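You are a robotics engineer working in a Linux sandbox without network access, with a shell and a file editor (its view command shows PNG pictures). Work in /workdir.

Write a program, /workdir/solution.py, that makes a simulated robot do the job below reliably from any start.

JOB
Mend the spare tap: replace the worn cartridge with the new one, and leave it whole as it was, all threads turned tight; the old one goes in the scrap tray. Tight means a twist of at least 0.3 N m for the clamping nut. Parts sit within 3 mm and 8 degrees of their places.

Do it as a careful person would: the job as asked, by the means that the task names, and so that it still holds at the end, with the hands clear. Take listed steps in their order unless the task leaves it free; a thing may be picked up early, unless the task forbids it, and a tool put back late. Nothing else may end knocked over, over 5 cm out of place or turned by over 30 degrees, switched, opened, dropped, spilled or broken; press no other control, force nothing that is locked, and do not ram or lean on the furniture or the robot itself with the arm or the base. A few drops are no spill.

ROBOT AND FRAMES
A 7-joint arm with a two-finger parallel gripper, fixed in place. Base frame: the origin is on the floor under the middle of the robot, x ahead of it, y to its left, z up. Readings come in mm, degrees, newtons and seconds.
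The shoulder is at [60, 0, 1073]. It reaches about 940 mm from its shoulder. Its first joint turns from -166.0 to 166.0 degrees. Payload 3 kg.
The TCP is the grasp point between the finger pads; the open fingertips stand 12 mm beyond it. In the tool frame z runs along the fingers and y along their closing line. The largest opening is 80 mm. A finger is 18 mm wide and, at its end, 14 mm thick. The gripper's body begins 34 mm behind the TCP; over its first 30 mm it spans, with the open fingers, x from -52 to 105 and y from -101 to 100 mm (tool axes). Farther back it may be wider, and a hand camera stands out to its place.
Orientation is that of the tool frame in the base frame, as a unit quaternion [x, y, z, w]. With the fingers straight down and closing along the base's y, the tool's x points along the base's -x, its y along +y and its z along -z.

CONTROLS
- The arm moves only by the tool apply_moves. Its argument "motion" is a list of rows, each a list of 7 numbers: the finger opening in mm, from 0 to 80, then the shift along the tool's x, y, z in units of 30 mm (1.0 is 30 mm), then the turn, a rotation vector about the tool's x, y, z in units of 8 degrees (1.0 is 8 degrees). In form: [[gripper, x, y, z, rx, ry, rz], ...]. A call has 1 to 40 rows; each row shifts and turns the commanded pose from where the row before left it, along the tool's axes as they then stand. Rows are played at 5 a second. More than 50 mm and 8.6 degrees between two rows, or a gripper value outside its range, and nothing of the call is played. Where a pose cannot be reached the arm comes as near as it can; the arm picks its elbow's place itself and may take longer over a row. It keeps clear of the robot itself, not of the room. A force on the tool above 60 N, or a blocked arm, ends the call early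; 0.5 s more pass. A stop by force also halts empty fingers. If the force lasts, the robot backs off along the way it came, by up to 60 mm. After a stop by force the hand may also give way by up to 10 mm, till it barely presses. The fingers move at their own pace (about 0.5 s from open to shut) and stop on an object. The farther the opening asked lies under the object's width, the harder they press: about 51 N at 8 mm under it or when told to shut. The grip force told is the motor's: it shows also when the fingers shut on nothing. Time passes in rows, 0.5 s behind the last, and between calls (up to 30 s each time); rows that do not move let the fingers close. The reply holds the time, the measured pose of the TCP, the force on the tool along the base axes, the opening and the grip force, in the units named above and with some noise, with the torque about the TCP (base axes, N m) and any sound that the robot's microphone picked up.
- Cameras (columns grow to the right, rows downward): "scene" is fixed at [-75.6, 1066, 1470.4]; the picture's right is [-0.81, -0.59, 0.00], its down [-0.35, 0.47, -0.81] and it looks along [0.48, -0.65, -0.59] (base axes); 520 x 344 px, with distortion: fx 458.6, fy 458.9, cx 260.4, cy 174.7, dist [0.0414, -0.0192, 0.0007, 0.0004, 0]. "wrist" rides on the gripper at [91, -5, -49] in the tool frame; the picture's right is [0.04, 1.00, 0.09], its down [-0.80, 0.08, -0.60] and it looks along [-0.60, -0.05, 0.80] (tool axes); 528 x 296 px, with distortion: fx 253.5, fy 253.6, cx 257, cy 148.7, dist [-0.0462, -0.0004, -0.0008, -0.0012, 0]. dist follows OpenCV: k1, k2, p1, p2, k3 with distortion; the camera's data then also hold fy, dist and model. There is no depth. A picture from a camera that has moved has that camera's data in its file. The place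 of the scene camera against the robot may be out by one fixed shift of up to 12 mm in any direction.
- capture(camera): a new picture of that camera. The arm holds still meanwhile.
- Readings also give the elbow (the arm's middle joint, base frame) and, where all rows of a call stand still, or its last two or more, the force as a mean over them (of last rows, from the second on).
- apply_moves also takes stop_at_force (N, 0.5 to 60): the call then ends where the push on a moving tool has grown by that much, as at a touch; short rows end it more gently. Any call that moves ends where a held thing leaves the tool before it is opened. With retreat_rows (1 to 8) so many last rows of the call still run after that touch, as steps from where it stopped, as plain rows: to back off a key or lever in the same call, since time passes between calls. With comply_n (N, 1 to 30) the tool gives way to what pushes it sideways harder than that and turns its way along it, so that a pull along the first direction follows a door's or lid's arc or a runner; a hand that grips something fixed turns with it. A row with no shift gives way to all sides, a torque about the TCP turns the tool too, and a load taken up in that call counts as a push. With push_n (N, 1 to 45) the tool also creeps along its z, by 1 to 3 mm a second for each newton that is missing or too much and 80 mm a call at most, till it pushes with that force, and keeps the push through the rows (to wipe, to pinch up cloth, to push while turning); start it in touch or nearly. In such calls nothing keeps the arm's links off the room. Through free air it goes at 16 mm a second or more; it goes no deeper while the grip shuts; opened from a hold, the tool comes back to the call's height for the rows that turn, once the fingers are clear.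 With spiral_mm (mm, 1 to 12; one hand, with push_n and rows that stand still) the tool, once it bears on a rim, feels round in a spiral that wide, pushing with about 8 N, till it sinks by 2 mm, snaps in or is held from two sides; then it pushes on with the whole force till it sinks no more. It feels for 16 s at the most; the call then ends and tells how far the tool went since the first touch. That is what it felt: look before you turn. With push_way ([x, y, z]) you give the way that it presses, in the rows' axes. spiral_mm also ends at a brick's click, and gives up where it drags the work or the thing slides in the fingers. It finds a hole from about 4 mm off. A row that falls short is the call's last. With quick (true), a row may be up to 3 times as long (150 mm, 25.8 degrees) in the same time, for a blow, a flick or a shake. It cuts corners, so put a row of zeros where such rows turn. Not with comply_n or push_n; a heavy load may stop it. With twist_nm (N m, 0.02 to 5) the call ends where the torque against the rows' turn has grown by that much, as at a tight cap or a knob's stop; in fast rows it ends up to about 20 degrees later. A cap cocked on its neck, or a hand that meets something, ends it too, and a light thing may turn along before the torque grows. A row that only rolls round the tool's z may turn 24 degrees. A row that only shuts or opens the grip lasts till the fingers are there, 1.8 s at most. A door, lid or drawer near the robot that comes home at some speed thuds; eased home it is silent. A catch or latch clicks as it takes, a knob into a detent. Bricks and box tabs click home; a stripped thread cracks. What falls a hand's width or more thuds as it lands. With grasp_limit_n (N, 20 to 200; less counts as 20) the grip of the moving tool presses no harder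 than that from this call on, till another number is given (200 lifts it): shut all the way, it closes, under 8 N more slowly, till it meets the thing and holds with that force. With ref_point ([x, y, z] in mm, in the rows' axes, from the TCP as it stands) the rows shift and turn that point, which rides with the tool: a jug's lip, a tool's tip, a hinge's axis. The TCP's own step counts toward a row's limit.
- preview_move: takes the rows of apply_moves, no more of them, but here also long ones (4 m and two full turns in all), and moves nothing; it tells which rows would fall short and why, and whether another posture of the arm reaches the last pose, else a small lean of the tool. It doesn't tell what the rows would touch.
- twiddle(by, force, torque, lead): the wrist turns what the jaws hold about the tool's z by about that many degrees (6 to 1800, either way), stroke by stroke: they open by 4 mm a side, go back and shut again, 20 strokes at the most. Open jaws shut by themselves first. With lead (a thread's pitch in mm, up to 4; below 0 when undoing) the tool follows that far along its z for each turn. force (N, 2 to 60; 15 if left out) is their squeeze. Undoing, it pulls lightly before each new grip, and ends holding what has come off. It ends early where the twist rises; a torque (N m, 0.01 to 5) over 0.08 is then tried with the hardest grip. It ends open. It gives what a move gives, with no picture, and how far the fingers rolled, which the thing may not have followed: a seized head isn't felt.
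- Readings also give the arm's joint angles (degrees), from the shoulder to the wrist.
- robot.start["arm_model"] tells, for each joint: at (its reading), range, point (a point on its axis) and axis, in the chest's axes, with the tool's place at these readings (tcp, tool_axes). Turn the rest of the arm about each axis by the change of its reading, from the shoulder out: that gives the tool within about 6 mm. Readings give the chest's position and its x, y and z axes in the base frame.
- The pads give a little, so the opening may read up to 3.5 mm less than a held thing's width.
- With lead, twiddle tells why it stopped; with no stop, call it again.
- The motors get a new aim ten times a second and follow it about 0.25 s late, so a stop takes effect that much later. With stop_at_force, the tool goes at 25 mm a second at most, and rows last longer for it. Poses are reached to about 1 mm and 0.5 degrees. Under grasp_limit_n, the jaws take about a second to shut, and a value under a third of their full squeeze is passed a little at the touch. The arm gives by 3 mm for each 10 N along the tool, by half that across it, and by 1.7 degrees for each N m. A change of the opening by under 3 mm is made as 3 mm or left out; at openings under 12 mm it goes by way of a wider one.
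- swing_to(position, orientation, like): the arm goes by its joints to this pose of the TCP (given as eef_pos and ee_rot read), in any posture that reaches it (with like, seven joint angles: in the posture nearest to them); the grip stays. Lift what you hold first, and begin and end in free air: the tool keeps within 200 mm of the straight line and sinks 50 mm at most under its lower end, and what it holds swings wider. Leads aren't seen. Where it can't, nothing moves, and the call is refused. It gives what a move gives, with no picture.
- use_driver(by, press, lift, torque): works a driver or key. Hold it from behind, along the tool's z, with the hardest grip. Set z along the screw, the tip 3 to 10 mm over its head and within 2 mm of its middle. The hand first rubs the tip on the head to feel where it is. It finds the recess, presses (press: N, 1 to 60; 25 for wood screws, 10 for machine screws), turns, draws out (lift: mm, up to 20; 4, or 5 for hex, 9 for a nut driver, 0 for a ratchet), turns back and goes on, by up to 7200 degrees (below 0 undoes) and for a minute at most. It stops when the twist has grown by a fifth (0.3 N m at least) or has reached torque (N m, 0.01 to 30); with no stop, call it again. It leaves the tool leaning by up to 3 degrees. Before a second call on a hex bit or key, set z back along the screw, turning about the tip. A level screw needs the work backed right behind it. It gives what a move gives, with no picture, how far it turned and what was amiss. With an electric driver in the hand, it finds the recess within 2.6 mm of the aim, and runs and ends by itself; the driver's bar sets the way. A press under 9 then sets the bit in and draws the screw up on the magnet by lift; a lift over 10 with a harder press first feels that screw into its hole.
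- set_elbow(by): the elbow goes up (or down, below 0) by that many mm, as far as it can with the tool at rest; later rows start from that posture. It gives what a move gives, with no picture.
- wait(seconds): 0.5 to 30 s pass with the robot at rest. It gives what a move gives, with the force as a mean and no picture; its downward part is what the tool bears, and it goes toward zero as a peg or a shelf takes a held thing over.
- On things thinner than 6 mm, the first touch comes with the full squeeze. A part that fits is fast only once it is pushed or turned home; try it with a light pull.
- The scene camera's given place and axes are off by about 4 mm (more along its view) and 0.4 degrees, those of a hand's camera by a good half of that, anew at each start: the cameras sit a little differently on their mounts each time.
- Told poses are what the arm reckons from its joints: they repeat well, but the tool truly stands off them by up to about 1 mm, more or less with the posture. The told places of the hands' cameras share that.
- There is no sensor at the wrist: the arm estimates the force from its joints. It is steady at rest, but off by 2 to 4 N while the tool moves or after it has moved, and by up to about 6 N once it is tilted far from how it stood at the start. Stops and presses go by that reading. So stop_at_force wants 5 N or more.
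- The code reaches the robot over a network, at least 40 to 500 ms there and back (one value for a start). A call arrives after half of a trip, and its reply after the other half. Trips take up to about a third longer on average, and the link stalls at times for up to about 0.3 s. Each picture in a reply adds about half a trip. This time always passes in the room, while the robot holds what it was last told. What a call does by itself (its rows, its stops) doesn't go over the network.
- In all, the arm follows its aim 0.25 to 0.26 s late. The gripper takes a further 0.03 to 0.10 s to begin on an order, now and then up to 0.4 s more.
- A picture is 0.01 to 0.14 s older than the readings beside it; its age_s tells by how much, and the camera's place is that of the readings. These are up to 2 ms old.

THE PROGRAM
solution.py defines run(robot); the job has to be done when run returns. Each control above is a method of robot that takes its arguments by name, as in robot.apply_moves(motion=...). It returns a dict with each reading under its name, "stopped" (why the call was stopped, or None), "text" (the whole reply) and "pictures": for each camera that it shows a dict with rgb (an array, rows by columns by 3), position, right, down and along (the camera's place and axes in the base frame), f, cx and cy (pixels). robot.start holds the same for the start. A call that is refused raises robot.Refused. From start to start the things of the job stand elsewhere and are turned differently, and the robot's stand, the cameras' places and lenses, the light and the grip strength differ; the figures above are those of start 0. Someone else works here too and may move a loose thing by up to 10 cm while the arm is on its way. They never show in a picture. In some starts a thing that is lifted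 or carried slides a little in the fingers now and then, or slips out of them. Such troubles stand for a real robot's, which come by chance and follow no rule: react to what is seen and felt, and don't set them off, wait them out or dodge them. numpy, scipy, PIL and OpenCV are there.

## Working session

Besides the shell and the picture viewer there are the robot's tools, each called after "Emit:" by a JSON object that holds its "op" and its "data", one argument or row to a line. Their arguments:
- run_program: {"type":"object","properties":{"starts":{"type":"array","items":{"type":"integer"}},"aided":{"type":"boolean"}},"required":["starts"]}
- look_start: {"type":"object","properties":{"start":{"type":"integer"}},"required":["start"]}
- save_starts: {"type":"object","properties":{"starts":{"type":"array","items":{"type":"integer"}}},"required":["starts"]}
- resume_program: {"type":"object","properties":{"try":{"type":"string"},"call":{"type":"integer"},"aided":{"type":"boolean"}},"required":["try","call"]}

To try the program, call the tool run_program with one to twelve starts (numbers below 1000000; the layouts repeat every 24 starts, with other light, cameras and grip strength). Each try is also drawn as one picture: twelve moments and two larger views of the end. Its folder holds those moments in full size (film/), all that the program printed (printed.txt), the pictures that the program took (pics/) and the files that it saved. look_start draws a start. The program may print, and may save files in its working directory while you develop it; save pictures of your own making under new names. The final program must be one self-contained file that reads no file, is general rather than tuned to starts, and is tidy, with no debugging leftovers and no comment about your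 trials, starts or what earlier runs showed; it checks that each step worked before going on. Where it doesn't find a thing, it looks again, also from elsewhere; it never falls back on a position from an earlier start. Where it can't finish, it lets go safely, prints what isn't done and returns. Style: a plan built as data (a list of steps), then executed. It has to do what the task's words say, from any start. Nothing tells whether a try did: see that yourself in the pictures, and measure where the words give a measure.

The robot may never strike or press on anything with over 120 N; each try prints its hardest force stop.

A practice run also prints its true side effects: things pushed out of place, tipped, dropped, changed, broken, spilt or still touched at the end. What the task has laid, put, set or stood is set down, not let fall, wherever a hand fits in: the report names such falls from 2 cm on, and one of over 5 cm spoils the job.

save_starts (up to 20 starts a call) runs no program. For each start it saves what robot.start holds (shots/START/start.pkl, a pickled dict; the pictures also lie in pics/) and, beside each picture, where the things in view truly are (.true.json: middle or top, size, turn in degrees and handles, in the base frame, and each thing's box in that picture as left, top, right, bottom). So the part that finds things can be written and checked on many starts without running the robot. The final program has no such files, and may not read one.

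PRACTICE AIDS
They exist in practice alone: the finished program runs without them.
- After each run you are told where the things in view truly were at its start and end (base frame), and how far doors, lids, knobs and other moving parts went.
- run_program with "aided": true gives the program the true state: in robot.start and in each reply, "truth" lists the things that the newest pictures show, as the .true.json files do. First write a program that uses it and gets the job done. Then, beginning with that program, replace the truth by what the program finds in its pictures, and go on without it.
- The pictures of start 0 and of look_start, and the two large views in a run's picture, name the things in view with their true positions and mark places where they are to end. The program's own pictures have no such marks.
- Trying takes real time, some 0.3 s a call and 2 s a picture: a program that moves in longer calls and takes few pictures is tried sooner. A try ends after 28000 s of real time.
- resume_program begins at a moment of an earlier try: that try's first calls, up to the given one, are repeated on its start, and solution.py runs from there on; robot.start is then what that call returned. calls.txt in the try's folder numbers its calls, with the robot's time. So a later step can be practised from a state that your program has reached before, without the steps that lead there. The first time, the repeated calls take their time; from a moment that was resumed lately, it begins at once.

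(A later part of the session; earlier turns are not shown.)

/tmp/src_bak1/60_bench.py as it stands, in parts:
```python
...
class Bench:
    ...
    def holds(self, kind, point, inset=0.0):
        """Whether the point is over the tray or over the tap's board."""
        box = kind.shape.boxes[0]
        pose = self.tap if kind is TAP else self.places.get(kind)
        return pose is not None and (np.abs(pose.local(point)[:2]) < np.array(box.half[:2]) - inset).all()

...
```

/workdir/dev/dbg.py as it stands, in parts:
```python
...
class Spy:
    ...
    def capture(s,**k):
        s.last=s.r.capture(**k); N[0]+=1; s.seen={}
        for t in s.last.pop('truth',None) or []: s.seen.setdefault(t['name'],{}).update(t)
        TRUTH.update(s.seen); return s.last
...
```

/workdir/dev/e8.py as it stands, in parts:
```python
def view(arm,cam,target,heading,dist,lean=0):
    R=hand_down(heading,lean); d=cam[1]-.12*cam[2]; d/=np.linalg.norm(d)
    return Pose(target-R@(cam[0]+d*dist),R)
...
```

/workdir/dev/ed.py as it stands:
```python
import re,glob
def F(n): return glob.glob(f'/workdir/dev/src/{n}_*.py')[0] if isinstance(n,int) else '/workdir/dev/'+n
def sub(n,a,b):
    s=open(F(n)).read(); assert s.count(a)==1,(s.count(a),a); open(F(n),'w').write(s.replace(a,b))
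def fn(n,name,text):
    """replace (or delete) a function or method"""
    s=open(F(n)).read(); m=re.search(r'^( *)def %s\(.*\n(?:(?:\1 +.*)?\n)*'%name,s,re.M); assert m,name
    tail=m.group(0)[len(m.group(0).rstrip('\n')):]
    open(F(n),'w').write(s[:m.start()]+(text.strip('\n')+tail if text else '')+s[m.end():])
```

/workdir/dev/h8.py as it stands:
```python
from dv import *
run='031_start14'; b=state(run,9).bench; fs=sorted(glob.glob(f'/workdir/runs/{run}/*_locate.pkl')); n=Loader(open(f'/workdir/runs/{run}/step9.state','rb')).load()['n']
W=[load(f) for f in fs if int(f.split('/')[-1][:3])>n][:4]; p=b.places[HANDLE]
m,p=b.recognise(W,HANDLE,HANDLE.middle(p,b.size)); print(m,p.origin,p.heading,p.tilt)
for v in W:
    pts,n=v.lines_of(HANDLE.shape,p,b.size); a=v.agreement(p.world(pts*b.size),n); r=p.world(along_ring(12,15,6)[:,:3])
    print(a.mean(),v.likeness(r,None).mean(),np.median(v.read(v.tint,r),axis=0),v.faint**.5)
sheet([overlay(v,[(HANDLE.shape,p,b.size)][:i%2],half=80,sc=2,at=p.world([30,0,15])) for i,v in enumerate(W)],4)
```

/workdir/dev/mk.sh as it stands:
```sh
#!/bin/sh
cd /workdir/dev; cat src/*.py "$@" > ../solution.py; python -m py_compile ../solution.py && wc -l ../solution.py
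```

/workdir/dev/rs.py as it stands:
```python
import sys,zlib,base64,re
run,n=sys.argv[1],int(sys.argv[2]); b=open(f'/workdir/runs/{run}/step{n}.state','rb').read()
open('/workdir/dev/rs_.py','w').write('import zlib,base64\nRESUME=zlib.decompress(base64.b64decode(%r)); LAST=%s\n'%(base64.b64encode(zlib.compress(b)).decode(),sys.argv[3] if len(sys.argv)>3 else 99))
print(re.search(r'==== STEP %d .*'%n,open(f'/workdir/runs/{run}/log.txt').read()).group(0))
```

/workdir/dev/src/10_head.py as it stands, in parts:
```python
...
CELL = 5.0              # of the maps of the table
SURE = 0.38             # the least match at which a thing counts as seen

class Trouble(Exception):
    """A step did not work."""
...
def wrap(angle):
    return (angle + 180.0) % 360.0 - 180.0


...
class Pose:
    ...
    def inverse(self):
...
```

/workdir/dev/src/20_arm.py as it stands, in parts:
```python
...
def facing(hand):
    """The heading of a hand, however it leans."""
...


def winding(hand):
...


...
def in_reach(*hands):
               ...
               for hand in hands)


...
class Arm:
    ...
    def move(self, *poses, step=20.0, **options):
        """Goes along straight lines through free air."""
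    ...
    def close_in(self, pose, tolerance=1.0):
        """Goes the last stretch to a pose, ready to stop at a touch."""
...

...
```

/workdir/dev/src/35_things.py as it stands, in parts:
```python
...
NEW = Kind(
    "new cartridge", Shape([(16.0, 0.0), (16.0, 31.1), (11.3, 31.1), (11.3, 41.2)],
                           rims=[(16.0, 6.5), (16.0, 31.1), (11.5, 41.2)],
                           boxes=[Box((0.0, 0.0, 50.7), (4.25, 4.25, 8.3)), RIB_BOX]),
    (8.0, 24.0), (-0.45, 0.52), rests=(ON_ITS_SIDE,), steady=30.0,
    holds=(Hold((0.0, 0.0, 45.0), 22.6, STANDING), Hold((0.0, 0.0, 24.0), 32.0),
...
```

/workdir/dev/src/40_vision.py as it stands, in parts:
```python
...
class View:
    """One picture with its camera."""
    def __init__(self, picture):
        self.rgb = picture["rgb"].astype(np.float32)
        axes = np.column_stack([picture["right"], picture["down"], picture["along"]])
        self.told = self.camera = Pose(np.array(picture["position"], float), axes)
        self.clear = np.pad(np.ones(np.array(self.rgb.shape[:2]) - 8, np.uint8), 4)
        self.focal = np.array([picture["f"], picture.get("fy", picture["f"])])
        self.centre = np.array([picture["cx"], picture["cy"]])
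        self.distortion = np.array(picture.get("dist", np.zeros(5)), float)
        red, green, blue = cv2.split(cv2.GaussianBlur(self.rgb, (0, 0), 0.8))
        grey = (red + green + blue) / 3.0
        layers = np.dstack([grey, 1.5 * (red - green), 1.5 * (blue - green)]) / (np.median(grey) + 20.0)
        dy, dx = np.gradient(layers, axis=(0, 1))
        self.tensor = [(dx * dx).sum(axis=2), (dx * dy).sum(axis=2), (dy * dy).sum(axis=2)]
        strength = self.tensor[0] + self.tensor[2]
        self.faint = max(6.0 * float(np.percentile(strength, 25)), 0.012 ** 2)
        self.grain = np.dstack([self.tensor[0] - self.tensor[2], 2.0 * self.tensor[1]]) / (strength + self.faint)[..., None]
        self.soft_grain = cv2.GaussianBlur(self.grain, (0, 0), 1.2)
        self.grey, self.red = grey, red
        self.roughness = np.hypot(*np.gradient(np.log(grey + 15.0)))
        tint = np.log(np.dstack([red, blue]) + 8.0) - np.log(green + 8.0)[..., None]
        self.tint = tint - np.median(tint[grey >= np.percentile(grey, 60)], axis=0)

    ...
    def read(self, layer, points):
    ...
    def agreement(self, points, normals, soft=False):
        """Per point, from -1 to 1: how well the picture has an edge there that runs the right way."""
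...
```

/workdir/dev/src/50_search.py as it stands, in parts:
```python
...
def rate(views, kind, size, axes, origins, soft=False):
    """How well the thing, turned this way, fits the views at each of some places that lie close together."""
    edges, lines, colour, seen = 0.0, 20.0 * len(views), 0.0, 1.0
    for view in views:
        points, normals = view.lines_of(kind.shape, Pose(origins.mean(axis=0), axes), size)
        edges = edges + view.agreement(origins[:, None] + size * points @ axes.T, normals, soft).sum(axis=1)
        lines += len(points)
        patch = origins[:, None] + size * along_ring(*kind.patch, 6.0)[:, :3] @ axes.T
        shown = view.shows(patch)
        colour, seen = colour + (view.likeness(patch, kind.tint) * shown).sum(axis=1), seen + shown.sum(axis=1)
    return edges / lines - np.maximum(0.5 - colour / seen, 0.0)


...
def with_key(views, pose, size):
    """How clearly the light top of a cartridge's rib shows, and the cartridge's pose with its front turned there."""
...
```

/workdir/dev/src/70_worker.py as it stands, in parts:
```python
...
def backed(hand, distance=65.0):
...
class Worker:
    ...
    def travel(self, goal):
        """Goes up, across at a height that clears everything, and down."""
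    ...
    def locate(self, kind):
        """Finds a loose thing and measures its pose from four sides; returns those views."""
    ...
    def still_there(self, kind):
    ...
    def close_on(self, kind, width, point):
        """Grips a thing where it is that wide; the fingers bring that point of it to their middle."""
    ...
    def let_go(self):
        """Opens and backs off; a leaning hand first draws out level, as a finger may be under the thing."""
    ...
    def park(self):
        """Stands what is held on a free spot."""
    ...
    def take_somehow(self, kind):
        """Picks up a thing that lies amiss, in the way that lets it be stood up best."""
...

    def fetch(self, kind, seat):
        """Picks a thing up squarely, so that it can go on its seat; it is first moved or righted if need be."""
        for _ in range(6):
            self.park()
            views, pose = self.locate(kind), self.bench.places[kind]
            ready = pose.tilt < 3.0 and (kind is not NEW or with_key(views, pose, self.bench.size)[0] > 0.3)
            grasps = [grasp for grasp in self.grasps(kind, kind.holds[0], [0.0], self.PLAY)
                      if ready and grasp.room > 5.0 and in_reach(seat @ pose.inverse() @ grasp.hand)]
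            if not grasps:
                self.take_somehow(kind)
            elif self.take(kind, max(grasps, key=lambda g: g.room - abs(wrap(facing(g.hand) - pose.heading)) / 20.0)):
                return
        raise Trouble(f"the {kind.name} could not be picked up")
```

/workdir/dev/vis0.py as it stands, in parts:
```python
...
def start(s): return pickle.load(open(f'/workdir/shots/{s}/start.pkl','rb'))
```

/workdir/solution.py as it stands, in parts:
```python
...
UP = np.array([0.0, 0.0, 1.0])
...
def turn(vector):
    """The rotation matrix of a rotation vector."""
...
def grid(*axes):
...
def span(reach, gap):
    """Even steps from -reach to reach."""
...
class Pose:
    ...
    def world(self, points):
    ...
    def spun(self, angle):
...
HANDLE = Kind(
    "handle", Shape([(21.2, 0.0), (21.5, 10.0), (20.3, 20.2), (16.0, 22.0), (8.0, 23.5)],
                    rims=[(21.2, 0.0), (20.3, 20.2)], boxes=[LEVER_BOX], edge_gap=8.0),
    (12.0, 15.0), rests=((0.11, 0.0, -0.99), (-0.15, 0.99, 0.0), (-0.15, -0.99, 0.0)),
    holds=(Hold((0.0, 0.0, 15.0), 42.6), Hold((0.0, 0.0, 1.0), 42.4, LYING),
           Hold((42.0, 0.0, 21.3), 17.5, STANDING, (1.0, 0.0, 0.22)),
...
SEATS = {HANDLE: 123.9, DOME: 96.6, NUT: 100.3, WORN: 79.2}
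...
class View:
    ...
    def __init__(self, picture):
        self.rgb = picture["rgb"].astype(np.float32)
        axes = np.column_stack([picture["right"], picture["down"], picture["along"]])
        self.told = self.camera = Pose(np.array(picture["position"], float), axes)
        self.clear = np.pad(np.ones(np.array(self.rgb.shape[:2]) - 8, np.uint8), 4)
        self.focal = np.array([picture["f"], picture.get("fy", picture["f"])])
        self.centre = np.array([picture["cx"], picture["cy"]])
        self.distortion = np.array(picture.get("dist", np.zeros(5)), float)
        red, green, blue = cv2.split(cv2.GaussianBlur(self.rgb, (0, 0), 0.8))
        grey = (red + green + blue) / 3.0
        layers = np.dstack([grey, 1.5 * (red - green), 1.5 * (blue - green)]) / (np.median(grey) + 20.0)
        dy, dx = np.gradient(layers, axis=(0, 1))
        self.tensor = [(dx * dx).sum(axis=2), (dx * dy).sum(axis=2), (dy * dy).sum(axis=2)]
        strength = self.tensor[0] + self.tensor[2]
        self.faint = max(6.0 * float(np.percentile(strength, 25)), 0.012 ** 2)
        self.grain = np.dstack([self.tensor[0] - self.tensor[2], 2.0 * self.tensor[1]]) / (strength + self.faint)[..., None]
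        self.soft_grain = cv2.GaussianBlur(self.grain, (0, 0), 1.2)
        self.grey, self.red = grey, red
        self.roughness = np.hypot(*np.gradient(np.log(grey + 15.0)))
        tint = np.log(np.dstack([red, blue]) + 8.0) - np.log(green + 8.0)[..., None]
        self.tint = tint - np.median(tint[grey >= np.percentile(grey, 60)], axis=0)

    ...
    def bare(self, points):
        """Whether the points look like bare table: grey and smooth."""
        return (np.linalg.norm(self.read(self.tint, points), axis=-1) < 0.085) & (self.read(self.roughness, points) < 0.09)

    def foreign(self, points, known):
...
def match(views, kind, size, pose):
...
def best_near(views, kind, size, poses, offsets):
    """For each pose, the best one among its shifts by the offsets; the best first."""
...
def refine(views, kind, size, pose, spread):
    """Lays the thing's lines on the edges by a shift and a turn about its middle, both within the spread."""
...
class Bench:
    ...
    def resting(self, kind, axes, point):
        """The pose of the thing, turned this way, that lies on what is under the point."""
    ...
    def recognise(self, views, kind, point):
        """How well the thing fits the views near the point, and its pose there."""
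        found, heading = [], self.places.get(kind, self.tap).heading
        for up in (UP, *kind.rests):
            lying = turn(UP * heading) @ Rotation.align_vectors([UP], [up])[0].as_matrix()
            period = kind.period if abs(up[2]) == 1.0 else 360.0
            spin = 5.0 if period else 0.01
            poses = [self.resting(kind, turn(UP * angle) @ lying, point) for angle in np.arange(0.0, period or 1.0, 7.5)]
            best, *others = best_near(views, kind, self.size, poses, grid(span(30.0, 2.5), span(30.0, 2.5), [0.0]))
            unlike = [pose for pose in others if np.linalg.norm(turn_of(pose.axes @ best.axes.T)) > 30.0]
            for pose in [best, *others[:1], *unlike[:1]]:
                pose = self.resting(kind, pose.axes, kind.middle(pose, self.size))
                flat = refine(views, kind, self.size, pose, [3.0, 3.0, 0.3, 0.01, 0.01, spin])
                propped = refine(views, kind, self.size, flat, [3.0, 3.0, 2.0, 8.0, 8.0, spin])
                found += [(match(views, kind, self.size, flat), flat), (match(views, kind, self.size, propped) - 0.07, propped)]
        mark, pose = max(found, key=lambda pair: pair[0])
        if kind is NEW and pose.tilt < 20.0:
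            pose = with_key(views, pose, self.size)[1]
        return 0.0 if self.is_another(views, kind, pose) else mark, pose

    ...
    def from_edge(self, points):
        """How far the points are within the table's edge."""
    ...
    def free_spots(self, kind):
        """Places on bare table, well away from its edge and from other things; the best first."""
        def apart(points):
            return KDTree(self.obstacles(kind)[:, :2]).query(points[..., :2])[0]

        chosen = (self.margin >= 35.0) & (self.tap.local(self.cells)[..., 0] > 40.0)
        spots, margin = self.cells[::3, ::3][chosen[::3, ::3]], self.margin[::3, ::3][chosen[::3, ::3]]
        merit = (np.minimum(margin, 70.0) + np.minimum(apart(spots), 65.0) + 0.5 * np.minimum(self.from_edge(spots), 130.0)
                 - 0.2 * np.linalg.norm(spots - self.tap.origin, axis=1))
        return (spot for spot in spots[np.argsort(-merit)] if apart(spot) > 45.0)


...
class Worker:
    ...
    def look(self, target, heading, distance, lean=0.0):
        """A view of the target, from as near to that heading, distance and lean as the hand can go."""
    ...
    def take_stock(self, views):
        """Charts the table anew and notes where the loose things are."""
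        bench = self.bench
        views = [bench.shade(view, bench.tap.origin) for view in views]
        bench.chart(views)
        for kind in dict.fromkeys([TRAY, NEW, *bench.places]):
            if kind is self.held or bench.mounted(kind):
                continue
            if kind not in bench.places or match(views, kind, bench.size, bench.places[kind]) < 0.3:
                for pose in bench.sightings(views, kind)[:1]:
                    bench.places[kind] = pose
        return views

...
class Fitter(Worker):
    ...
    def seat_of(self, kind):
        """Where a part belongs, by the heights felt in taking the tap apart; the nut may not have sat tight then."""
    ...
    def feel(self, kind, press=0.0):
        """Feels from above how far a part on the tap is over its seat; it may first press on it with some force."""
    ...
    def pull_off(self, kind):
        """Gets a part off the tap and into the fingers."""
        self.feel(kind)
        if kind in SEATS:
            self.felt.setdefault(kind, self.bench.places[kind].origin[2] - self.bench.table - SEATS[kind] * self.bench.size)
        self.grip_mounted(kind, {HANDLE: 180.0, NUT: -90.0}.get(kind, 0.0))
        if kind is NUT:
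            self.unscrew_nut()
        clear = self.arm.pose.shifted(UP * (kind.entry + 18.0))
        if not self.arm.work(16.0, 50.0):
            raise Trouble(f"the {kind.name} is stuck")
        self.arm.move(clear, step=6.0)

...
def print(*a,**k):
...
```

View /tmp/a.png

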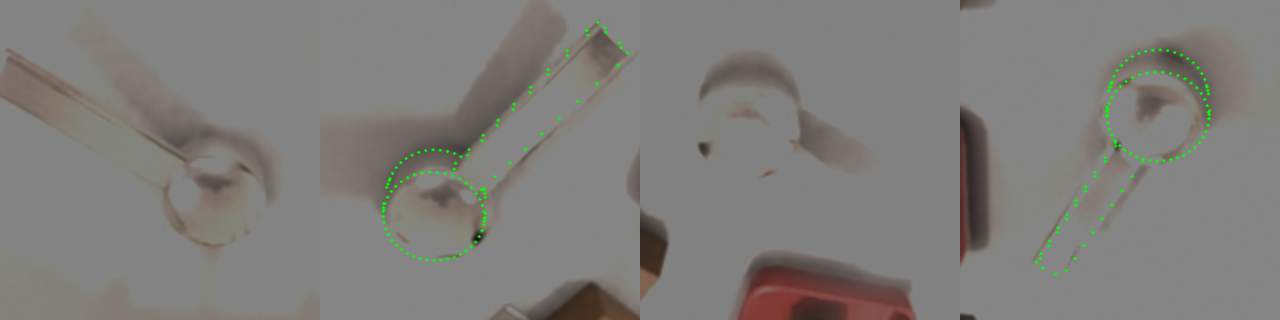

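```bash
cd /workdir/dev; cp -r src /tmp/src_before_032; cat > /tmp/p.py <<'EOF'
from ed import *
sub(10,'SURE = 0.38 ','SURE = 0.33 ')
sub(40,'        self.grey, self.red = grey, red\n','        self.grey, self.red = grey, red\n        self.telling = np.where(grey > 247.0, 0.6, 1.0)     # a missing line says less where the picture is burnt out\n')
sub(50,'''        edges = edges + view.agreement(origins[:, None] + size * points @ axes.T, normals, soft).sum(axis=1)
        lines += len(points)
''','''        points = origins[:, None] + size * points @ axes.T
        edges = edges + view.agreement(points, normals, soft).sum(axis=1)
        lines = lines + view.read(view.telling, points).sum(axis=1)
''')
fn(70,'take','''
    def lay_hold(self, kind, grasp):
        """Grips a loose thing, unless it has been moved meanwhile; tells whether it did."""
        self.arm.opening = grasp.opening
        self.travel(backed(grasp.hand))
        if not self.still_there(kind):
            return False
        self.arm.close_in(grasp.hand)
        self.close_on(kind, grasp.width, grasp.hand.origin)
        return True

    def take(self, kind, *grasps):
        """Picks a loose thing up by the last grasp; those before only centre it. Tells whether it did."""
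        for grasp in grasps:
            if self.held:
                self.let_go()
            if not self.lay_hold(kind, grasp):
                return False
        self.arm.move(backed(grasps[-1].hand), step=12.0)
        return True
''')
fn(70,'fetch','''
    def fetch(self, kind, seat):
        """Picks a thing up squarely, so that it can go on its seat; it is first moved or righted if need be."""
        def merit(pair):
            first, last = (facing(grasp.hand) for grasp in pair)
            return (min(grasp.room for grasp in pair) / 3.0 - abs(abs(wrap(last - first)) - 90.0) / 3.0
                    - abs(wrap(last - pose.heading)) / 20.0 - abs(np.ptp([winding(grasp.hand) for grasp in pair])) / 50.0)

        for _ in range(6):
            self.park()
            views, pose = self.locate(kind), self.bench.places[kind]
            ready = pose.tilt < 3.0 and (kind is not NEW or with_key(views, pose, self.bench.size)[0] > 0.3)
            grasps = [grasp for grasp in self.grasps(kind, kind.holds[0], [0.0], self.PLAY) if grasp.room > 5.0]
            fitting = [grasp for grasp in grasps if ready and in_reach(seat @ pose.inverse() @ grasp.hand)]
            if not fitting:
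                self.take_somehow(kind)
            elif self.take(kind, *max(product(grasps, fitting), key=merit)):
                return
        raise Trouble(f"the {kind.name} could not be picked up")
''')
EOF
cp /tmp/p.py p_.py; python p_.py; python h8.py; grep -n "still_there\|> take \|< recognise handle" ../runs/031_start14/log.txt | head -30
```

```text
0.39969294502894176 [148.41 525.86 742.91] -134.1726642435013 3.7215130446689415e-06
0.49691157061005986 1.0 [ 0.02 -0.08] 0.012
0.3674791883112839 1.0 [ 0.04 -0.05] 0.012
0.3664911529031651 1.0 [ 0. -0.] 0.012
0.44232694261675953 1.0 [ 0.01 -0.02] 0.012
200:> still_there scrap tray
202:< still_there  True  cpu0
228:> take new cartridge G([108.7 415.  789.6] h-85.0 t180 f-85 room 30)
234:> still_there new cartridge
235:< still_there  True  cpu0
287:> take nut G([198.9 452.4 757.6] h-15.2 t180 f-15 room 30)
289:> still_there nut
290:< still_there  True  cpu0
366:> take dome G([-102.5  679.2  760.7] h-13.8 t145 f-14 room 13)
368:> still_there dome
369:< still_there  True  cpu0
391:> take dome G([-102.9  699.8  757.7] h-108.3 t180 f252 room 7)
393:> still_there dome
394:< still_there  True  cpu0
432:< recognise handle (0.35, [148.4 525.9 742.9] h-134.2 t0)  cpu6
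448:< recognise handle (0.39, [147.3 524.7 742.9] h-133.2 t0)  cpu8
449:< recognise handle (0.23, [ 63.2 604.5 765.1] h122.6 t90)  cpu9
450:< recognise handle (0.20, [290.2 473.9 765.1] h53.5 t90)  cpu6
451:< recognise handle (0.20, [ 73.5 604.8 769.4] h153.6 t0)  cpu8
452:< recognise handle (0.20, [-108.2  853.   765.1] h130.2 t90)  cpu7
453:< recognise handle (0.30, [ -1.5 668.8 765.1] h-32.2 t90)  cpu9
454:< recognise handle (0.20, [ 73.3 698.6 765.1] h-50.0 t90)  cpu7
455:< recognise handle (0.19, [170.6 700.2 765.1] h144.2 t90)  cpu8
456:< recognise handle (0.25, [ 68.  602.9 765.1] h126.6 t90)  cpu8
457:< recognise handle (0.18, [-68.6 903.  767.9] h106.7 t174)  cpu8
462:< recognise handle (0.32, [147.1 526.6 743. ] h-132.7 t0)  cpu6
467:< recognise handle (0.24, [  3.2 669.  765.1] h-41.0 t90)  cpu6
472:< recognise handle (0.19, [ 75.  600.3 769.3] h151.5 t0)  cpu6
482:< recognise handle (0.37, [146.  525.2 742.9] h-131.5 t0)  cpu8
483:< recognise handle (0.25, [309.9 468.4 743. ] h61.5 t0)  cpu7
```

```bash
cd /workdir/dev; python rs.py 031_start14 9; ./mk.sh dbg.py rs_.py
```

```text
==== STEP 9 press the handle on call 325
1579 ../solution.py
```

Emit:
{"op": "resume_program", "data": {
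  "try": "031_start14",
  "call": 325,
  "aided": true
}}

```text
start 14: the program ran to its end; ended at 697 s after 0 calls; force stops 0; side effects: the hand isn't clear of tp new; picture: runs/032_start14/film.png
truly, at the start (base frame, mm): new cartridge middle [108.0, 415.0, 773.0], turned 5.0 degrees; dome cover middle [59.0, 662.0, 855.0], turned -44.0 degrees; mixer handle middle [34.0, 636.0, 888.0], turned -44.0 degrees; scrap tray top [-3.0, 506.0, 746.0], turned -21.0 degrees; green mailer left inner wall middle [219.0, 282.0, 744.0], turned to 0.0 degrees (shut 90.0, open 0.0); green mailer left wall top middle [248.0, 265.0, 744.0], turned to 0.0 degrees (shut 90.0, open 0.0); dish soap bar middle [316.0, 484.0, 754.0], turned 57.0 degrees; green mailer left outer wall middle [279.0, 247.0, 744.0], turned to 0.0 degrees (shut 90.0, open 0.0); green mailer left back ear middle [331.0, 322.0, 744.0], turned to 0.0 degrees (shut 90.0, open 0.0); scrap tray middle [-3.0, 506.0, 752.0], turned -21.0 degrees; green mailer left front ear middle [239.0, 164.0, 744.0], turned to -0.0 degrees (shut 90.0, open 0.0)
truly, at the end (base frame, mm): new cartridge middle [58.0, 662.0, 854.0], turned -45.0 degrees; clamping nut middle [59.0, 662.0, 852.0], turned 155.0 degrees; dome cover middle [59.0, 662.0, 855.0], turned -44.0 degrees; mixer handle middle [120.0, 499.0, 761.0], turned -43.0 degrees; worn cartridge middle [-2.0, 505.0, 777.0], turned -38.0 degrees; scrap tray top [-3.0, 507.0, 746.0], turned -21.0 degrees; spare tap leaflet middle [197.0, 800.0, 875.0], turned -36.0 degrees; scrap tray middle [-3.0, 507.0, 752.0], turned -21.0 degrees; dish soap bar middle [316.0, 484.0, 754.0], turned 57.0 degrees; green mailer left inner wall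 middle [219.0, 282.0, 744.0], turned to 0.0 degrees (shut 90.0, open 0.0)
truly, parts that move: green mailer left inner wall turns from 90 (shut) to 0 (open) degrees: 0 at the start, 0 to 0 on the way, 0 at the end; green mailer left wall top turns from 90 (shut) to 0 (open) degrees: 0 at the start, 0 to 0 on the way, 0 at the end; green mailer left outer wall turns from 90 (shut) to 0 (open) degrees: 0 at the start, 0 to 0 on the way, 0 at the end; green mailer left back ear turns from 90 (shut) to 0 (open) degrees: 0 at the start, 0 to 0 on the way, 0 at the end; green mailer left front ear turns from 90 (shut) to 0 (open) degrees: -0 at the start, -0 to -0 on the way, -0 at the end; green mailer left lid wing turns from 90 (shut) to 0 (open) degrees: 0 at the start, 0 to 0 on the way, 0 at the end; green mailer back wall turns from 90 (shut) to 0 (open) degrees: -0 at the start, -0 to -0 on the way, -0 at the end; green mailer lid turns from 90 (shut) to 0 (open) degrees: -0 at the start, -0 to -0 on the way, -0 at the end
se() @ View(robot.start["pictures"]["wrist"]).told
                                                ~~~~~~~~~~~~~~~~~~~~~~~^^^^^^^^^
KeyError: 'wrist'
```

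```bash
cd /workdir/dev; sed -n '322,329p' ../runs/031_start14/calls.txt | cut -c1-150; grep -n -B6 -A4 "STEP 9" ../runs/031_start14/log.txt | cut -c1-170
```

```text
322 694.2 s apply_moves
323 695.1 s apply_moves
324 696.4 s apply_moves
325 697.4 s apply_moves
326 700.3 s apply_moves
327 700.4 s capture
328 704.0 s apply_moves
329 704.1 s capture
419-    #321 moti=1 t693 [59.4, 663.2, 880.0] h226 q-92 j6 l0 F [0, -6, 40] Tz 0.06 w 26.9 0 heard: snap
420-    #322 moti=1 t694 [59.1, 663.4, 879.8] h226 q-92 j5 l0 F [0, -6, 45] Tz 0.16 w 27.6 2
421-    #323 moti=1 t695 [59.0, 663.5, 879.7] h226 q-92 j5 l1 F [-1, -6, 52] Tz 0.15 w 27.6 2
422-    #324 moti=3 t696 [59.0, 663.0, 880.2] h226 q-92 j5 l1 F [-1, 0, 3] Tz 0.0 w 27.1 1
423-    #325 moti=2 t697 [59.0, 662.2, 909.2] h226 q-92 j6 l1 F [-1, -2, 0] Tz -0.09 w 26.9 0
424-< feel  -0.20  cpu0
425:==== STEP 9 press the handle on call 325
426-> offer_up handle
427-> locate handle
428-    #326 moti=11 t700 [136.4, 534.0, 886.1] h174 q-132 j-2 l0 F [2, -1, 1] Tz 0.06 w 79.4 0
429-    #328 moti=14 t704 [136.7, 517.0, 885.8] h262 q-47 j8 l0 F [0, -2, 2] Tz 0.05 w 79.4 0
```

```bash
cd /workdir/dev; grep -n "start" x[1-5].py | cut -c1-200; python - <<'EOF'
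from ed import *
sub(70,'View(robot.start["pictures"]["wrist"]).told','View(robot.capture(camera="wrist")["pictures"]["wrist"]).told')
EOF
./mk.sh dbg.py rs_.py
```

```text
x1.py:4:    _print(np.round(robot.start['arm_model']['range']).tolist()); P('start')
1579 ../solution.py
```

Emit:
{"op": "resume_program", "data": {
  "try": "031_start14",
  "call": 325,
  "aided": true
}}

```text
start 14: the program ran to its end; ended at 810 s after 54 calls; force stops 0; side effects: none; picture: runs/033_start14/film.png
truly, at the start (base frame, mm): new cartridge middle [108.0, 415.0, 773.0], turned 5.0 degrees; dome cover middle [59.0, 662.0, 855.0], turned -44.0 degrees; mixer handle middle [34.0, 636.0, 888.0], turned -44.0 degrees; scrap tray top [-3.0, 506.0, 746.0], turned -21.0 degrees; green mailer left inner wall middle [219.0, 282.0, 744.0], turned to 0.0 degrees (shut 90.0, open 0.0); green mailer left wall top middle [248.0, 265.0, 744.0], turned to 0.0 degrees (shut 90.0, open 0.0); dish soap bar middle [316.0, 484.0, 754.0], turned 57.0 degrees; green mailer left outer wall middle [279.0, 247.0, 744.0], turned to 0.0 degrees (shut 90.0, open 0.0); green mailer left back ear middle [331.0, 322.0, 744.0], turned to 0.0 degrees (shut 90.0, open 0.0); scrap tray middle [-3.0, 506.0, 752.0], turned -21.0 degrees; green mailer left front ear middle [239.0, 164.0, 744.0], turned to -0.0 degrees (shut 90.0, open 0.0)
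truly, at the end (base frame, mm): dome cover middle [59.0, 662.0, 855.0], turned -44.0 degrees; mixer handle middle [34.0, 636.0, 888.0], turned -44.0 degrees; worn cartridge middle [-2.0, 505.0, 777.0], turned -38.0 degrees; scrap tray top [-3.0, 507.0, 746.0], turned -21.0 degrees; spare tap leaflet middle [197.0, 800.0, 875.0], turned -36.0 degrees; scrap tray middle [-3.0, 507.0, 752.0], turned -21.0 degrees; dish soap bar middle [316.0, 484.0, 754.0], turned 57.0 degrees
truly, parts that move: green mailer left inner wall turns from 90 (shut) to 0 (open) degrees: 0 at the start, 0 to 0 on the way, 0 at the end; green mailer left wall top turns from 90 (shut) to 0 (open) degrees: 0 at the start, 0 to 0 on the way, 0 at the end; green mailer left outer wall turns from 90 (shut) to 0 (open) degrees: 0 at the start, 0 to 0 on the way, 0 at the end; green mailer left back ear turns from 90 (shut) to 0 (open) degrees: 0 at the start, 0 to 0 on the way, 0 at the end; green mailer left front ear turns from 90 (shut) to 0 (open) degrees: -0 at the start, -0 to -0 on the way, -0 at the end; green mailer left lid wing turns from 90 (shut) to 0 (open) degrees: 0 at the start, 0 to 0 on the way, 0 at the end; green mailer lid turns from 90 (shut) to 0 (open) degrees: -0 at the start, -0 to -0 on the way, -0 at the end; green mailer back wall turns from 90 (shut) to 0 (open) degrees: -0 at the start, -0 to -0 on the way, -0 at the end
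the tap is mended
```

```bash
cd /workdir/dev; cut -c1-175 ../runs/033_start14/log.txt | head -62; awk 'length>120{print FILENAME": "FNR": "length}' src/*.py; python -m pyflakes --version; python -m pycodestyle --version
```

```text
==== STEP 9 press the handle on call 325
> offer_up handle
> locate handle
    #326 moti=11 t700 [136.4, 534.2, 886.2] h174 q-133 j-2 l0 F [1, -1, 1] Tz 0.07 w 79.4 0
    #328 moti=14 t704 [136.6, 516.8, 885.4] h262 q-47 j9 l0 F [1, -2, 2] Tz 0.01 w 79.4 0
    #330 moti=14 t708 [153.5, 517.1, 884.7] h-10 q40 j19 l0 F [-2, -1, 1] Tz 0.03 w 79.4 0
    #332 moti=14 t712 [154.1, 533.8, 885.6] h78 q122 j30 l0 F [0, -1, 0] Tz -0.05 w 79.4 0
< recognise handle (0.42, [146.7 526.3 743. ] h-132.0 t0)  cpu8
< locate   TRUE-est [-2.2 -1.  -0.6] yaw -1.0 tilt 0 cpu8
> take handle G([146.7 526.3 758.5] h178.0 t180 f178 room 23) G([146.7 526.3 758.5] h-92.0 t180 f268 room 30)
    #334 moti=40 t728 [146.7, 527.2, 824.2] h178 q-125 j-4 l0 F [0, -2, 1] Tz 0.07 w 59.5 0
> still_there handle
< still_there  True  cpu0
    #336 moti=14 stop=12.0 t732 [146.2, 525.4, 758.1] h178 q-124 j-4 l0 F [-1, -1, 2] Tz -0.02 w 59.5 0
    #337 moti=1 t733 [147.1, 525.0, 758.2] h178 q-124 j-4 l0 F [-1, -1, 2] Tz -0.04 w 59.5 0
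    #338 moti=1 t734 [146.4, 526.3, 758.1] h178 q-124 j-3 l0 F [0, -2, 1] Tz -0.01 w 59.5 0
    #339 moti=3 t735 [146.3, 526.1, 758.3] h178 q-124 j-3 l0 F [0, -1, 1] Tz 0.06 w 43.7 37
    #340 moti=3 t737 [146.4, 526.1, 758.4] h178 q-124 j-3 l0 F [0, -1, 1] Tz 0.04 w 59.5 0
    #341 moti=8 t739 [146.7, 526.4, 824.0] h178 q-125 j-4 l0 F [0, -3, 0] Tz -0.12 w 59.5 0
    #342 moti=14 t742 [146.4, 526.6, 823.3] h268 q-46 j14 l0 F [0, -1, 1] Tz -0.08 w 59.5 0
> still_there handle
< still_there  True  cpu0
    #344 moti=13 stop=12.0 t746 [146.6, 526.9, 757.9] h268 q-47 j9 l0 F [-1, -1, 1] Tz -0.04 w 59.5 0
    #345 moti=3 t748 [146.7, 526.9, 758.0] h268 q-47 j9 l0 F [-1, -1, 1] Tz -0.01 w 43.7 36
    #346 moti=6 t749 [146.6, 525.6, 823.8] h268 q-45 j12 l0 F [0, -2, -1] Tz -0.01 w 43.7 37
< take  True  cpu0
    #347 moti=16 t753 [58.6, 663.1, 925.0] h266 q-56 j17 l0 F [0, -2, -1] Tz 0.03 w 43.7 37
    #348 moti=4 stop=12.0 t755 [59.3, 662.9, 905.1] h266 q-56 j17 l0 F [-1, -2, 0] Tz 0.09 w 43.7 37
    #349 moti=14 stop=7.0 t758 [60.0, 663.3, 886.9] h266 q-56 j17 l0 F [-1, -1, 1] Tz 0.05 w 43.7 37 stopped in row 13: force
  proud 1.3
  proud 1.3
    #350 moti=1 t759 [60.0, 663.3, 886.8] h266 q-57 j17 l0 F [-1, -3, 6] Tz 0.05 w 43.7 37
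    #351 moti=1 t760 [59.9, 663.3, 886.7] h266 q-57 j17 l0 F [-1, -3, 13] Tz 0.04 w 43.7 37
    #352 moti=3 t761 [60.0, 663.3, 886.9] h266 q-57 j17 l0 F [-1, -1, 1] Tz 0.04 w 43.7 37
    #353 moti=3 t762 [60.1, 663.3, 886.9] h266 q-57 j17 l1 F [-1, -1, 0] Tz 0.05 w 59.8 0
    #354 moti=8 t765 [59.6, 662.3, 952.1] h266 q-55 j18 l0 F [-1, -1, 0] Tz -0.04 w 59.8 0
> point_lever
    #355 moti=14 t768 [22.4, 635.4, 1008.9] h191 q-130 j12 l0 F [-1, 0, 0] Tz -0.06 w 79.7 0
    #357 moti=14 t772 [22.2, 623.8, 1008.8] h-83 q-47 j21 l0 F [-1, -1, 1] Tz 0.0 w 79.7 0
> grip_mounted handle 180.00
    #359 moti=23 t778 [59.8, 662.7, 933.0] h46 q77 j35 l0 F [0, -2, 1] Tz -0.03 w 59.8 0
    #360 moti=10 stop=12.0 t780 [58.8, 662.2, 886.9] h46 q76 j33 l0 F [0, -1, 1] Tz 0.08 w 59.8 0
    #361 moti=3 t782 [59.1, 661.7, 886.8] h46 q76 j33 l0 F [0, -1, 1] Tz 0.01 w 43.4 37
< grip_mounted  [ 0.1 -0.1 -0. ]  cpu0
    #362 moti=5 twis=0.4 t783 [59.2, 661.7, 886.8] h48 q77 j34 l0 F [1, -1, 0] Tz 0.08 w 43.4 37
    #363 moti=3 t785 [59.2, 661.7, 886.8] h48 q77 j34 l0 F [1, -1, 0] Tz 0.07 w 59.5 0
    #364 moti=8 t787 [59.2, 661.7, 952.0] h48 q79 j37 l0 F [-1, -1, 0] Tz -0.05 w 59.5 0
> feel handle 46.00
    #365 moti=27 t794 [59.0, 661.6, 934.2] h226 q-91 j6 l0 F [1, -2, 0] Tz 0.04 w 0.0 28
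    #366 moti=19 stop=7.0 t798 [59.0, 661.5, 908.8] h227 q-91 j6 l0 F [-1, -2, 1] Tz 0.0 w 0.0 29 stopped in row 16: force
    #367 moti=1 t798 [59.1, 661.7, 908.7] h227 q-91 j6 l0 F [-1, -4, 8] Tz 0.01 w 0.0 28
    #368 moti=1 t799 [59.1, 661.6, 908.6] h227 q-91 j6 l0 F [-1, -3, 12] Tz 0.04 w 0.0 28
    #369 moti=1 t800 [59.1, 661.6, 908.5] h227 q-91 j6 l0 F [-1, -5, 18] Tz 0.04 w 0.0 29
    #370 moti=1 t801 [59.1, 661.6, 908.5] h227 q-91 j6 l1 F [-1, -6, 24] Tz 0.06 w 0.0 29
    #371 moti=1 t802 [59.1, 661.8, 908.4] h227 q-91 j6 l0 F [-1, -7, 30] Tz 0.02 w 0.0 30
    #372 moti=1 t803 [59.1, 661.4, 907.5] h227 q-91 j6 l0 F [0, -6, 34] Tz 0.05 w 0.0 29 heard: snap
    #373 moti=1 t804 [59.1, 661.4, 907.5] h227 q-91 j6 l0 F [-1, -9, 40] Tz 0.03 w 0.0 29
    #374 moti=1 t804 [59.1, 661.4, 907.5] h227 q-91 j6 l0 F [-1, -9, 47] Tz 0.02 w 0.0 29
    #375 moti=1 t805 [59.1, 661.3, 907.5] h227 q-91 j6 l0 F [-1, -8, 51] Tz 0.03 w 0.0 29
    #376 moti=3 t806 [59.1, 661.3, 907.5] h227 q-91 j6 l0 F [-2, -1, 1] Tz 0.04 w 0.0 29
    #377 moti=2 t808 [59.0, 661.0, 936.9] h227 q-91 j7 l0 F [-1, -1, -1] Tz 0.02 w 0.0 28
< feel  0.20  cpu0
src/40_vision.py: 26: 124
src/40_vision.py: 80: 123
src/60_bench.py: 75: 121
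src/60_bench.py: 82: 128
src/60_bench.py: 139: 123
src/70_worker.py: 277: 122
src/80_job.py: 154: 124
src/80_job.py: 212: 125
src/80_job.py: 215: 122
python3.13: No module named pyflakes
python3.13: No module named pycodestyle
```

```bash
cd /workdir/dev; cat > p_.py <<'EOF'
from ed import *
sub(40,'''        self.grain = np.dstack([self.tensor[0] - self.tensor[2], 2.0 * self.tensor[1]]) / (strength + self.faint)[..., None]
''','''        direction = np.dstack([self.tensor[0] - self.tensor[2], 2.0 * self.tensor[1]])
        self.grain = direction / (strength + self.faint)[..., None]
''')
sub(40,'''        return (np.linalg.norm(self.read(self.tint, points), axis=-1) < 0.085) & (self.read(self.roughness, points) < 0.09)
''','''        grey = np.linalg.norm(self.read(self.tint, points), axis=-1) < 0.085
        return grey & (self.read(self.roughness, points) < 0.09)
''')
sub(60,'''            poses = [self.resting(kind, turn(UP * angle) @ lying, point) for angle in np.arange(0.0, period or 1.0, 7.5)]
''','''            angles = np.arange(0.0, period or 1.0, 7.5)
            poses = [self.resting(kind, turn(UP * angle) @ lying, point) for angle in angles]
''')
sub(60,'''                found += [(match(views, kind, self.size, flat), flat), (match(views, kind, self.size, propped) - 0.07, propped)]
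''','''                found += [(match(views, kind, self.size, flat), flat),
                          (match(views, kind, self.size, propped) - 0.07, propped)]
''')
sub(60,'''        merit = (np.minimum(margin, 70.0) + np.minimum(apart(spots), 65.0) + 0.5 * np.minimum(self.from_edge(spots), 130.0)
                 - 0.2 * np.linalg.norm(spots - self.tap.origin, axis=1))
''','''        merit = np.minimum(margin, 70.0) + np.minimum(apart(spots), 65.0)
        merit += 0.5 * np.minimum(self.from_edge(spots), 130.0) - 0.2 * np.linalg.norm(spots - self.tap.origin, axis=1)
''')
sub(70,'''        def merit(pair):
            first, last = (facing(grasp.hand) for grasp in pair)
            return (min(grasp.room for grasp in pair) / 3.0 - abs(abs(wrap(last - first)) - 90.0) / 3.0
                    - abs(wrap(last - pose.heading)) / 20.0 - abs(np.ptp([winding(grasp.hand) for grasp in pair])) / 50.0)
''','''        def merit(pair):    # a centring grasp, best square to the one that follows
            first, last = pair
            skew = abs(abs(winding(last.hand) - winding(first.hand)) - 90.0)
            return min(first.room, last.room) - skew - abs(wrap(facing(last.hand) - pose.heading)) / 7.0
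''')
sub(80,'''        self.feel(kind)
        if kind in SEATS:
            self.felt.setdefault(kind, self.bench.places[kind].origin[2] - self.bench.table - SEATS[kind] * self.bench.size)
''','''        bench = self.bench
        self.feel(kind)
        if kind in SEATS:
            self.felt.setdefault(kind, bench.places[kind].origin[2] - bench.table - SEATS[kind] * bench.size)
''')
sub(80,'''        bench = self.bench
        views = [self.look(bench.tap.world([45.0, 0.0, 148.0]), bench.tap.heading + swing, 190.0) for swing in (-50.0, 50.0)]
        poses = [self.seat_of(HANDLE).spun(angle) for angle in span(12.0, 1.0)]
        pose = best_near(views, HANDLE, bench.size, poses, grid([0.0], [0.0], span(2.0, 1.0)))[0]
        astray = wrap(refine(views, HANDLE, bench.size, pose, [0.5, 0.5, 1.0, 0.5, 0.5, 3.0]).heading - bench.tap.heading)
''','''        tap, size = self.bench.tap, self.bench.size
        views = [self.look(tap.world([45.0, 0.0, 148.0]), tap.heading + swing, 190.0) for swing in (-50.0, 50.0)]
        poses = [self.seat_of(HANDLE).spun(angle) for angle in span(12.0, 1.0)]
        pose = best_near(views, HANDLE, size, poses, grid([0.0], [0.0], span(2.0, 1.0)))[0]
        astray = wrap(refine(views, HANDLE, size, pose, [0.5, 0.5, 1.0, 0.5, 0.5, 3.0]).heading - tap.heading)
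''')
import glob
for i,f in enumerate(sorted(glob.glob('src/*.py'))):
    s=open(f).read().strip('\n'); s=re.sub(r'\n{4,}','\n\n\n',s); open(f,'w').write(('\n\n' if i else '')+s+'\n')
EOF
python p_.py; ./mk.sh; awk 'length>120{print FNR": "length}' ../solution.py; python - <<'EOF'
import ast,re
s=open('/workdir/solution.py').read(); t=ast.parse(s)
names=set()
for n in ast.walk(t):
    if isinstance(n,(ast.FunctionDef,ast.ClassDef)): names.add(n.name)
    elif isinstance(n,ast.alias): names.add(n.asname or n.name)
    elif isinstance(n,ast.Name) and isinstance(n.ctx,ast.Store): names.add(n.id)
    elif isinstance(n,ast.Attribute) and isinstance(n.ctx,ast.Store): names.add(n.attr)
    elif isinstance(n,ast.arg): names.add(n.arg)
print([n for n in names if len(re.findall(r'\b%s\b'%n,s))<2]); print(re.findall(r'\n\n\n +\w+.*',s))
EOF
cp ../solution.py /workdir/dev/clean_034.py
```

```text
1475 ../solution.py
['__matmul__']
[]
```

Emit:
{"op": "run_program", "data": {
  "starts": [101,202,303,404]
}}

```text
start 101: the program ran to its end; ended at 883 s after 433 calls; force stops 0; side effects: none; picture: runs/034_start101/film.png
truly, at the start (base frame, mm): new cartridge middle [323.0, 229.0, 774.0], turned -102.0 degrees; dome cover middle [499.0, 374.0, 853.0], turned -88.0 degrees; mixer handle middle [464.0, 373.0, 886.0], turned -88.0 degrees; scrap tray top [506.0, 174.0, 748.0], turned -66.0 degrees; scrap tray middle [506.0, 174.0, 754.0], turned -66.0 degrees
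truly, at the end (base frame, mm): dome cover middle [499.0, 374.0, 853.0], turned -89.0 degrees; mixer handle middle [464.0, 372.0, 886.0], turned -87.0 degrees; worn cartridge middle [506.0, 175.0, 778.0], turned -88.0 degrees; scrap tray top [506.0, 174.0, 748.0], turned -66.0 degrees; spare tap leaflet middle [740.0, 365.0, 877.0], turned -85.0 degrees; scrap tray middle [506.0, 174.0, 754.0], turned -66.0 degrees; dish soap bar middle [601.0, 110.0, 755.0], turned 50.0 degrees
truly, parts that move: green mailer left inner wall turns from 90 (shut) to 0 (open) degrees: 0 at the start, 0 to 0 on the way, 0 at the end; green mailer left front ear turns from 90 (shut) to 0 (open) degrees: -0 at the start, -0 to -0 on the way, -0 at the end; green mailer left wall top turns from 90 (shut) to 0 (open) degrees: 0 at the start, 0 to 0 on the way, 0 at the end; green mailer left outer wall turns from 90 (shut) to 0 (open) degrees: 0 at the start, 0 to 0 on the way, 0 at the end; green mailer left back ear turns from 90 (shut) to 0 (open) degrees: 0 at the start, 0 to 0 on the way, 0 at the end; green mailer front wall turns from 90 (shut) to 0 (open) degrees: 0 at the start, 0 to 0 on the way, 0 at the end; green mailer left lid wing turns from 90 (shut) to 0 (open) degrees: 0 at the start, 0 to 0 on the way, 0 at the end; green mailer back wall turns from 90 (shut) to 0 (open) degrees: -0 at the start, -0 to -0 on the way, -0 at the end
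the nut bore a twist of 0.61 N m
looking for the dome
the tap is mended

start 202: the program ran to its end; ended at 881 s after 419 calls; force stops 0; side effects: none; picture: runs/034_start202/film.png
truly, at the start (base frame, mm): new cartridge middle [557.0, 205.0, 771.0], turned 47.0 degrees; dome cover middle [619.0, 123.0, 851.0], turned -77.0 degrees; mixer handle middle [584.0, 115.0, 883.0], turned -77.0 degrees; scrap tray top [487.0, 39.0, 745.0], turned 172.0 degrees; scrap tray middle [487.0, 39.0, 752.0], turned 172.0 degrees
truly, at the end (base frame, mm): dome cover middle [619.0, 123.0, 851.0], turned -78.0 degrees; mixer handle middle [584.0, 116.0, 883.0], turned -79.0 degrees; worn cartridge middle [484.0, 39.0, 775.0], turned -78.0 degrees; scrap tray top [488.0, 39.0, 745.0], turned 172.0 degrees; spare tap leaflet middle [809.0, 115.0, 874.0], turned -87.0 degrees; scrap tray middle [488.0, 39.0, 752.0], turned 172.0 degrees; green mailer left inner wall middle [686.0, -198.0, 743.0], turned to 0.0 degrees (shut 90.0, open 0.0)
truly, parts that move: green mailer left front ear turns from 90 (shut) to 0 (open) degrees: -0 at the start, -0 to -0 on the way, -0 at the end; green mailer left inner wall turns from 90 (shut) to 0 (open) degrees: 0 at the start, 0 to 0 on the way, 0 at the end; green mailer left wall top turns from 90 (shut) to 0 (open) degrees: 0 at the start, 0 to 0 on the way, 0 at the end; green mailer left outer wall turns from 90 (shut) to 0 (open) degrees: 0 at the start, 0 to 0 on the way, 0 at the end; green mailer front wall turns from 90 (shut) to 0 (open) degrees: 0 at the start, 0 to 0 on the way, 0 at the end; green mailer left back ear turns from 90 (shut) to 0 (open) degrees: 0 at the start, 0 to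 0 on the way, 0 at the end; green mailer left lid wing turns from 90 (shut) to 0 (open) degrees: 0 at the start, 0 to 0 on the way, 0 at the end; green mailer back wall turns from 90 (shut) to 0 (open) degrees: -0 at the start, -0 to -0 on the way, -0 at the end
looking for the new cartridge
the nut bore a twist of 0.63 N m
the tap is mended

start 303: the program ran to its end; ended at 802 s after 381 calls; force stops 0; side effects: none; picture: runs/034_start303/film.png
truly, at the start (base frame, mm): new cartridge middle [478.0, 503.0, 767.0], turned 134.0 degrees; dome cover middle [597.0, 452.0, 846.0], turned -93.0 degrees; mixer handle middle [562.0, 454.0, 879.0], turned -93.0 degrees; scrap tray top [460.0, 241.0, 741.0], turned 10.0 degrees; scrap tray middle [460.0, 241.0, 748.0], turned 10.0 degrees
truly, at the end (base frame, mm): dome cover middle [597.0, 452.0, 846.0], turned -94.0 degrees; mixer handle middle [562.0, 453.0, 879.0], turned -92.0 degrees; worn cartridge middle [461.0, 240.0, 771.0], turned -93.0 degrees; scrap tray top [460.0, 241.0, 741.0], turned 10.0 degrees; spare tap leaflet middle [833.0, 417.0, 869.0], turned -97.0 degrees; scrap tray middle [460.0, 241.0, 748.0], turned 10.0 degrees; dish soap bar middle [721.0, 119.0, 759.0], turned -47.0 degrees
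truly, parts that move: green mailer left front ear turns from 90 (shut) to 0 (open) degrees: -0 at the start, -0 to -0 on the way, -0 at the end; green mailer front wall turns from 90 (shut) to 0 (open) degrees: 0 at the start, 0 to 0 on the way, 0 at the end; green mailer left wall top turns from 90 (shut) to 0 (open) degrees: 0 at the start, 0 to 0 on the way, 0 at the end; green mailer left inner wall turns from 90 (shut) to 0 (open) degrees: 0 at the start, 0 to 0 on the way, 0 at the end; green mailer left outer wall turns from 90 (shut) to 0 (open) degrees: 0 at the start, 0 to 0 on the way, 0 at the end; green mailer left back ear turns from 90 (shut) to 0 (open) degrees: 0 at the start, 0 to 0 on the way, 0 at the end; green mailer right front ear turns from 90 (shut) to 0 (open) degrees: -0 at the start, -0 to -0 on the way, -0 at the end; green mailer right outer wall turns from 90 (shut) to 0 (open) degrees: 0 at the start, 0 to 0 on the way, 0 at the end
the nut bore a twist of 0.71 N m
the tap is mended

start 404: the program ran to its end; ended at 893 s after 394 calls; force stops 0; side effects: none; picture: runs/034_start404/film.png
truly, at the start (base frame, mm): new cartridge middle [225.0, 309.0, 761.0], turned -117.0 degrees; dome cover middle [212.0, 624.0, 842.0], turned -57.0 degrees; mixer handle middle [182.0, 605.0, 875.0], turned -57.0 degrees; scrap tray top [299.0, 460.0, 735.0], turned -70.0 degrees
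truly, at the end (base frame, mm): dome cover middle [212.0, 624.0, 842.0], turned -57.0 degrees; mixer handle middle [183.0, 604.0, 875.0], turned -55.0 degrees; worn cartridge middle [297.0, 457.0, 765.0], turned -56.0 degrees; scrap tray top [299.0, 460.0, 735.0], turned -70.0 degrees; spare tap leaflet middle [370.0, 704.0, 864.0], turned -60.0 degrees; scrap tray middle [299.0, 460.0, 742.0], turned -70.0 degrees
truly, parts that move: green mailer left inner wall turns from 90 (shut) to 0 (open) degrees: 0 at the start, 0 to 0 on the way, 0 at the end; green mailer left wall top turns from 90 (shut) to 0 (open) degrees: 0 at the start, 0 to 0 on the way, 0 at the end; green mailer left front ear turns from 90 (shut) to 0 (open) degrees: -0 at the start, -0 to -0 on the way, -0 at the end; green mailer left outer wall turns from 90 (shut) to 0 (open) degrees: 0 at the start, 0 to 0 on the way, 0 at the end; green mailer left back ear turns from 90 (shut) to 0 (open) degrees: 0 at the start, 0 to 0 on the way, 0 at the end; green mailer left lid wing turns from 90 (shut) to 0 (open) degrees: 0 at the start, 0 to 0 on the way, 0 at the end; green mailer front wall turns from 90 (shut) to 0 (open) degrees: 0 at the start, 0 to 0 on the way, 0 at the end; green mailer back wall turns from 90 (shut) to 0 (open) degrees: -0 at the start, -0 to -0 on the way, -0 at the end
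the nut bore a twist of 0.67 N m
looking for the handle
the tap is mended
```

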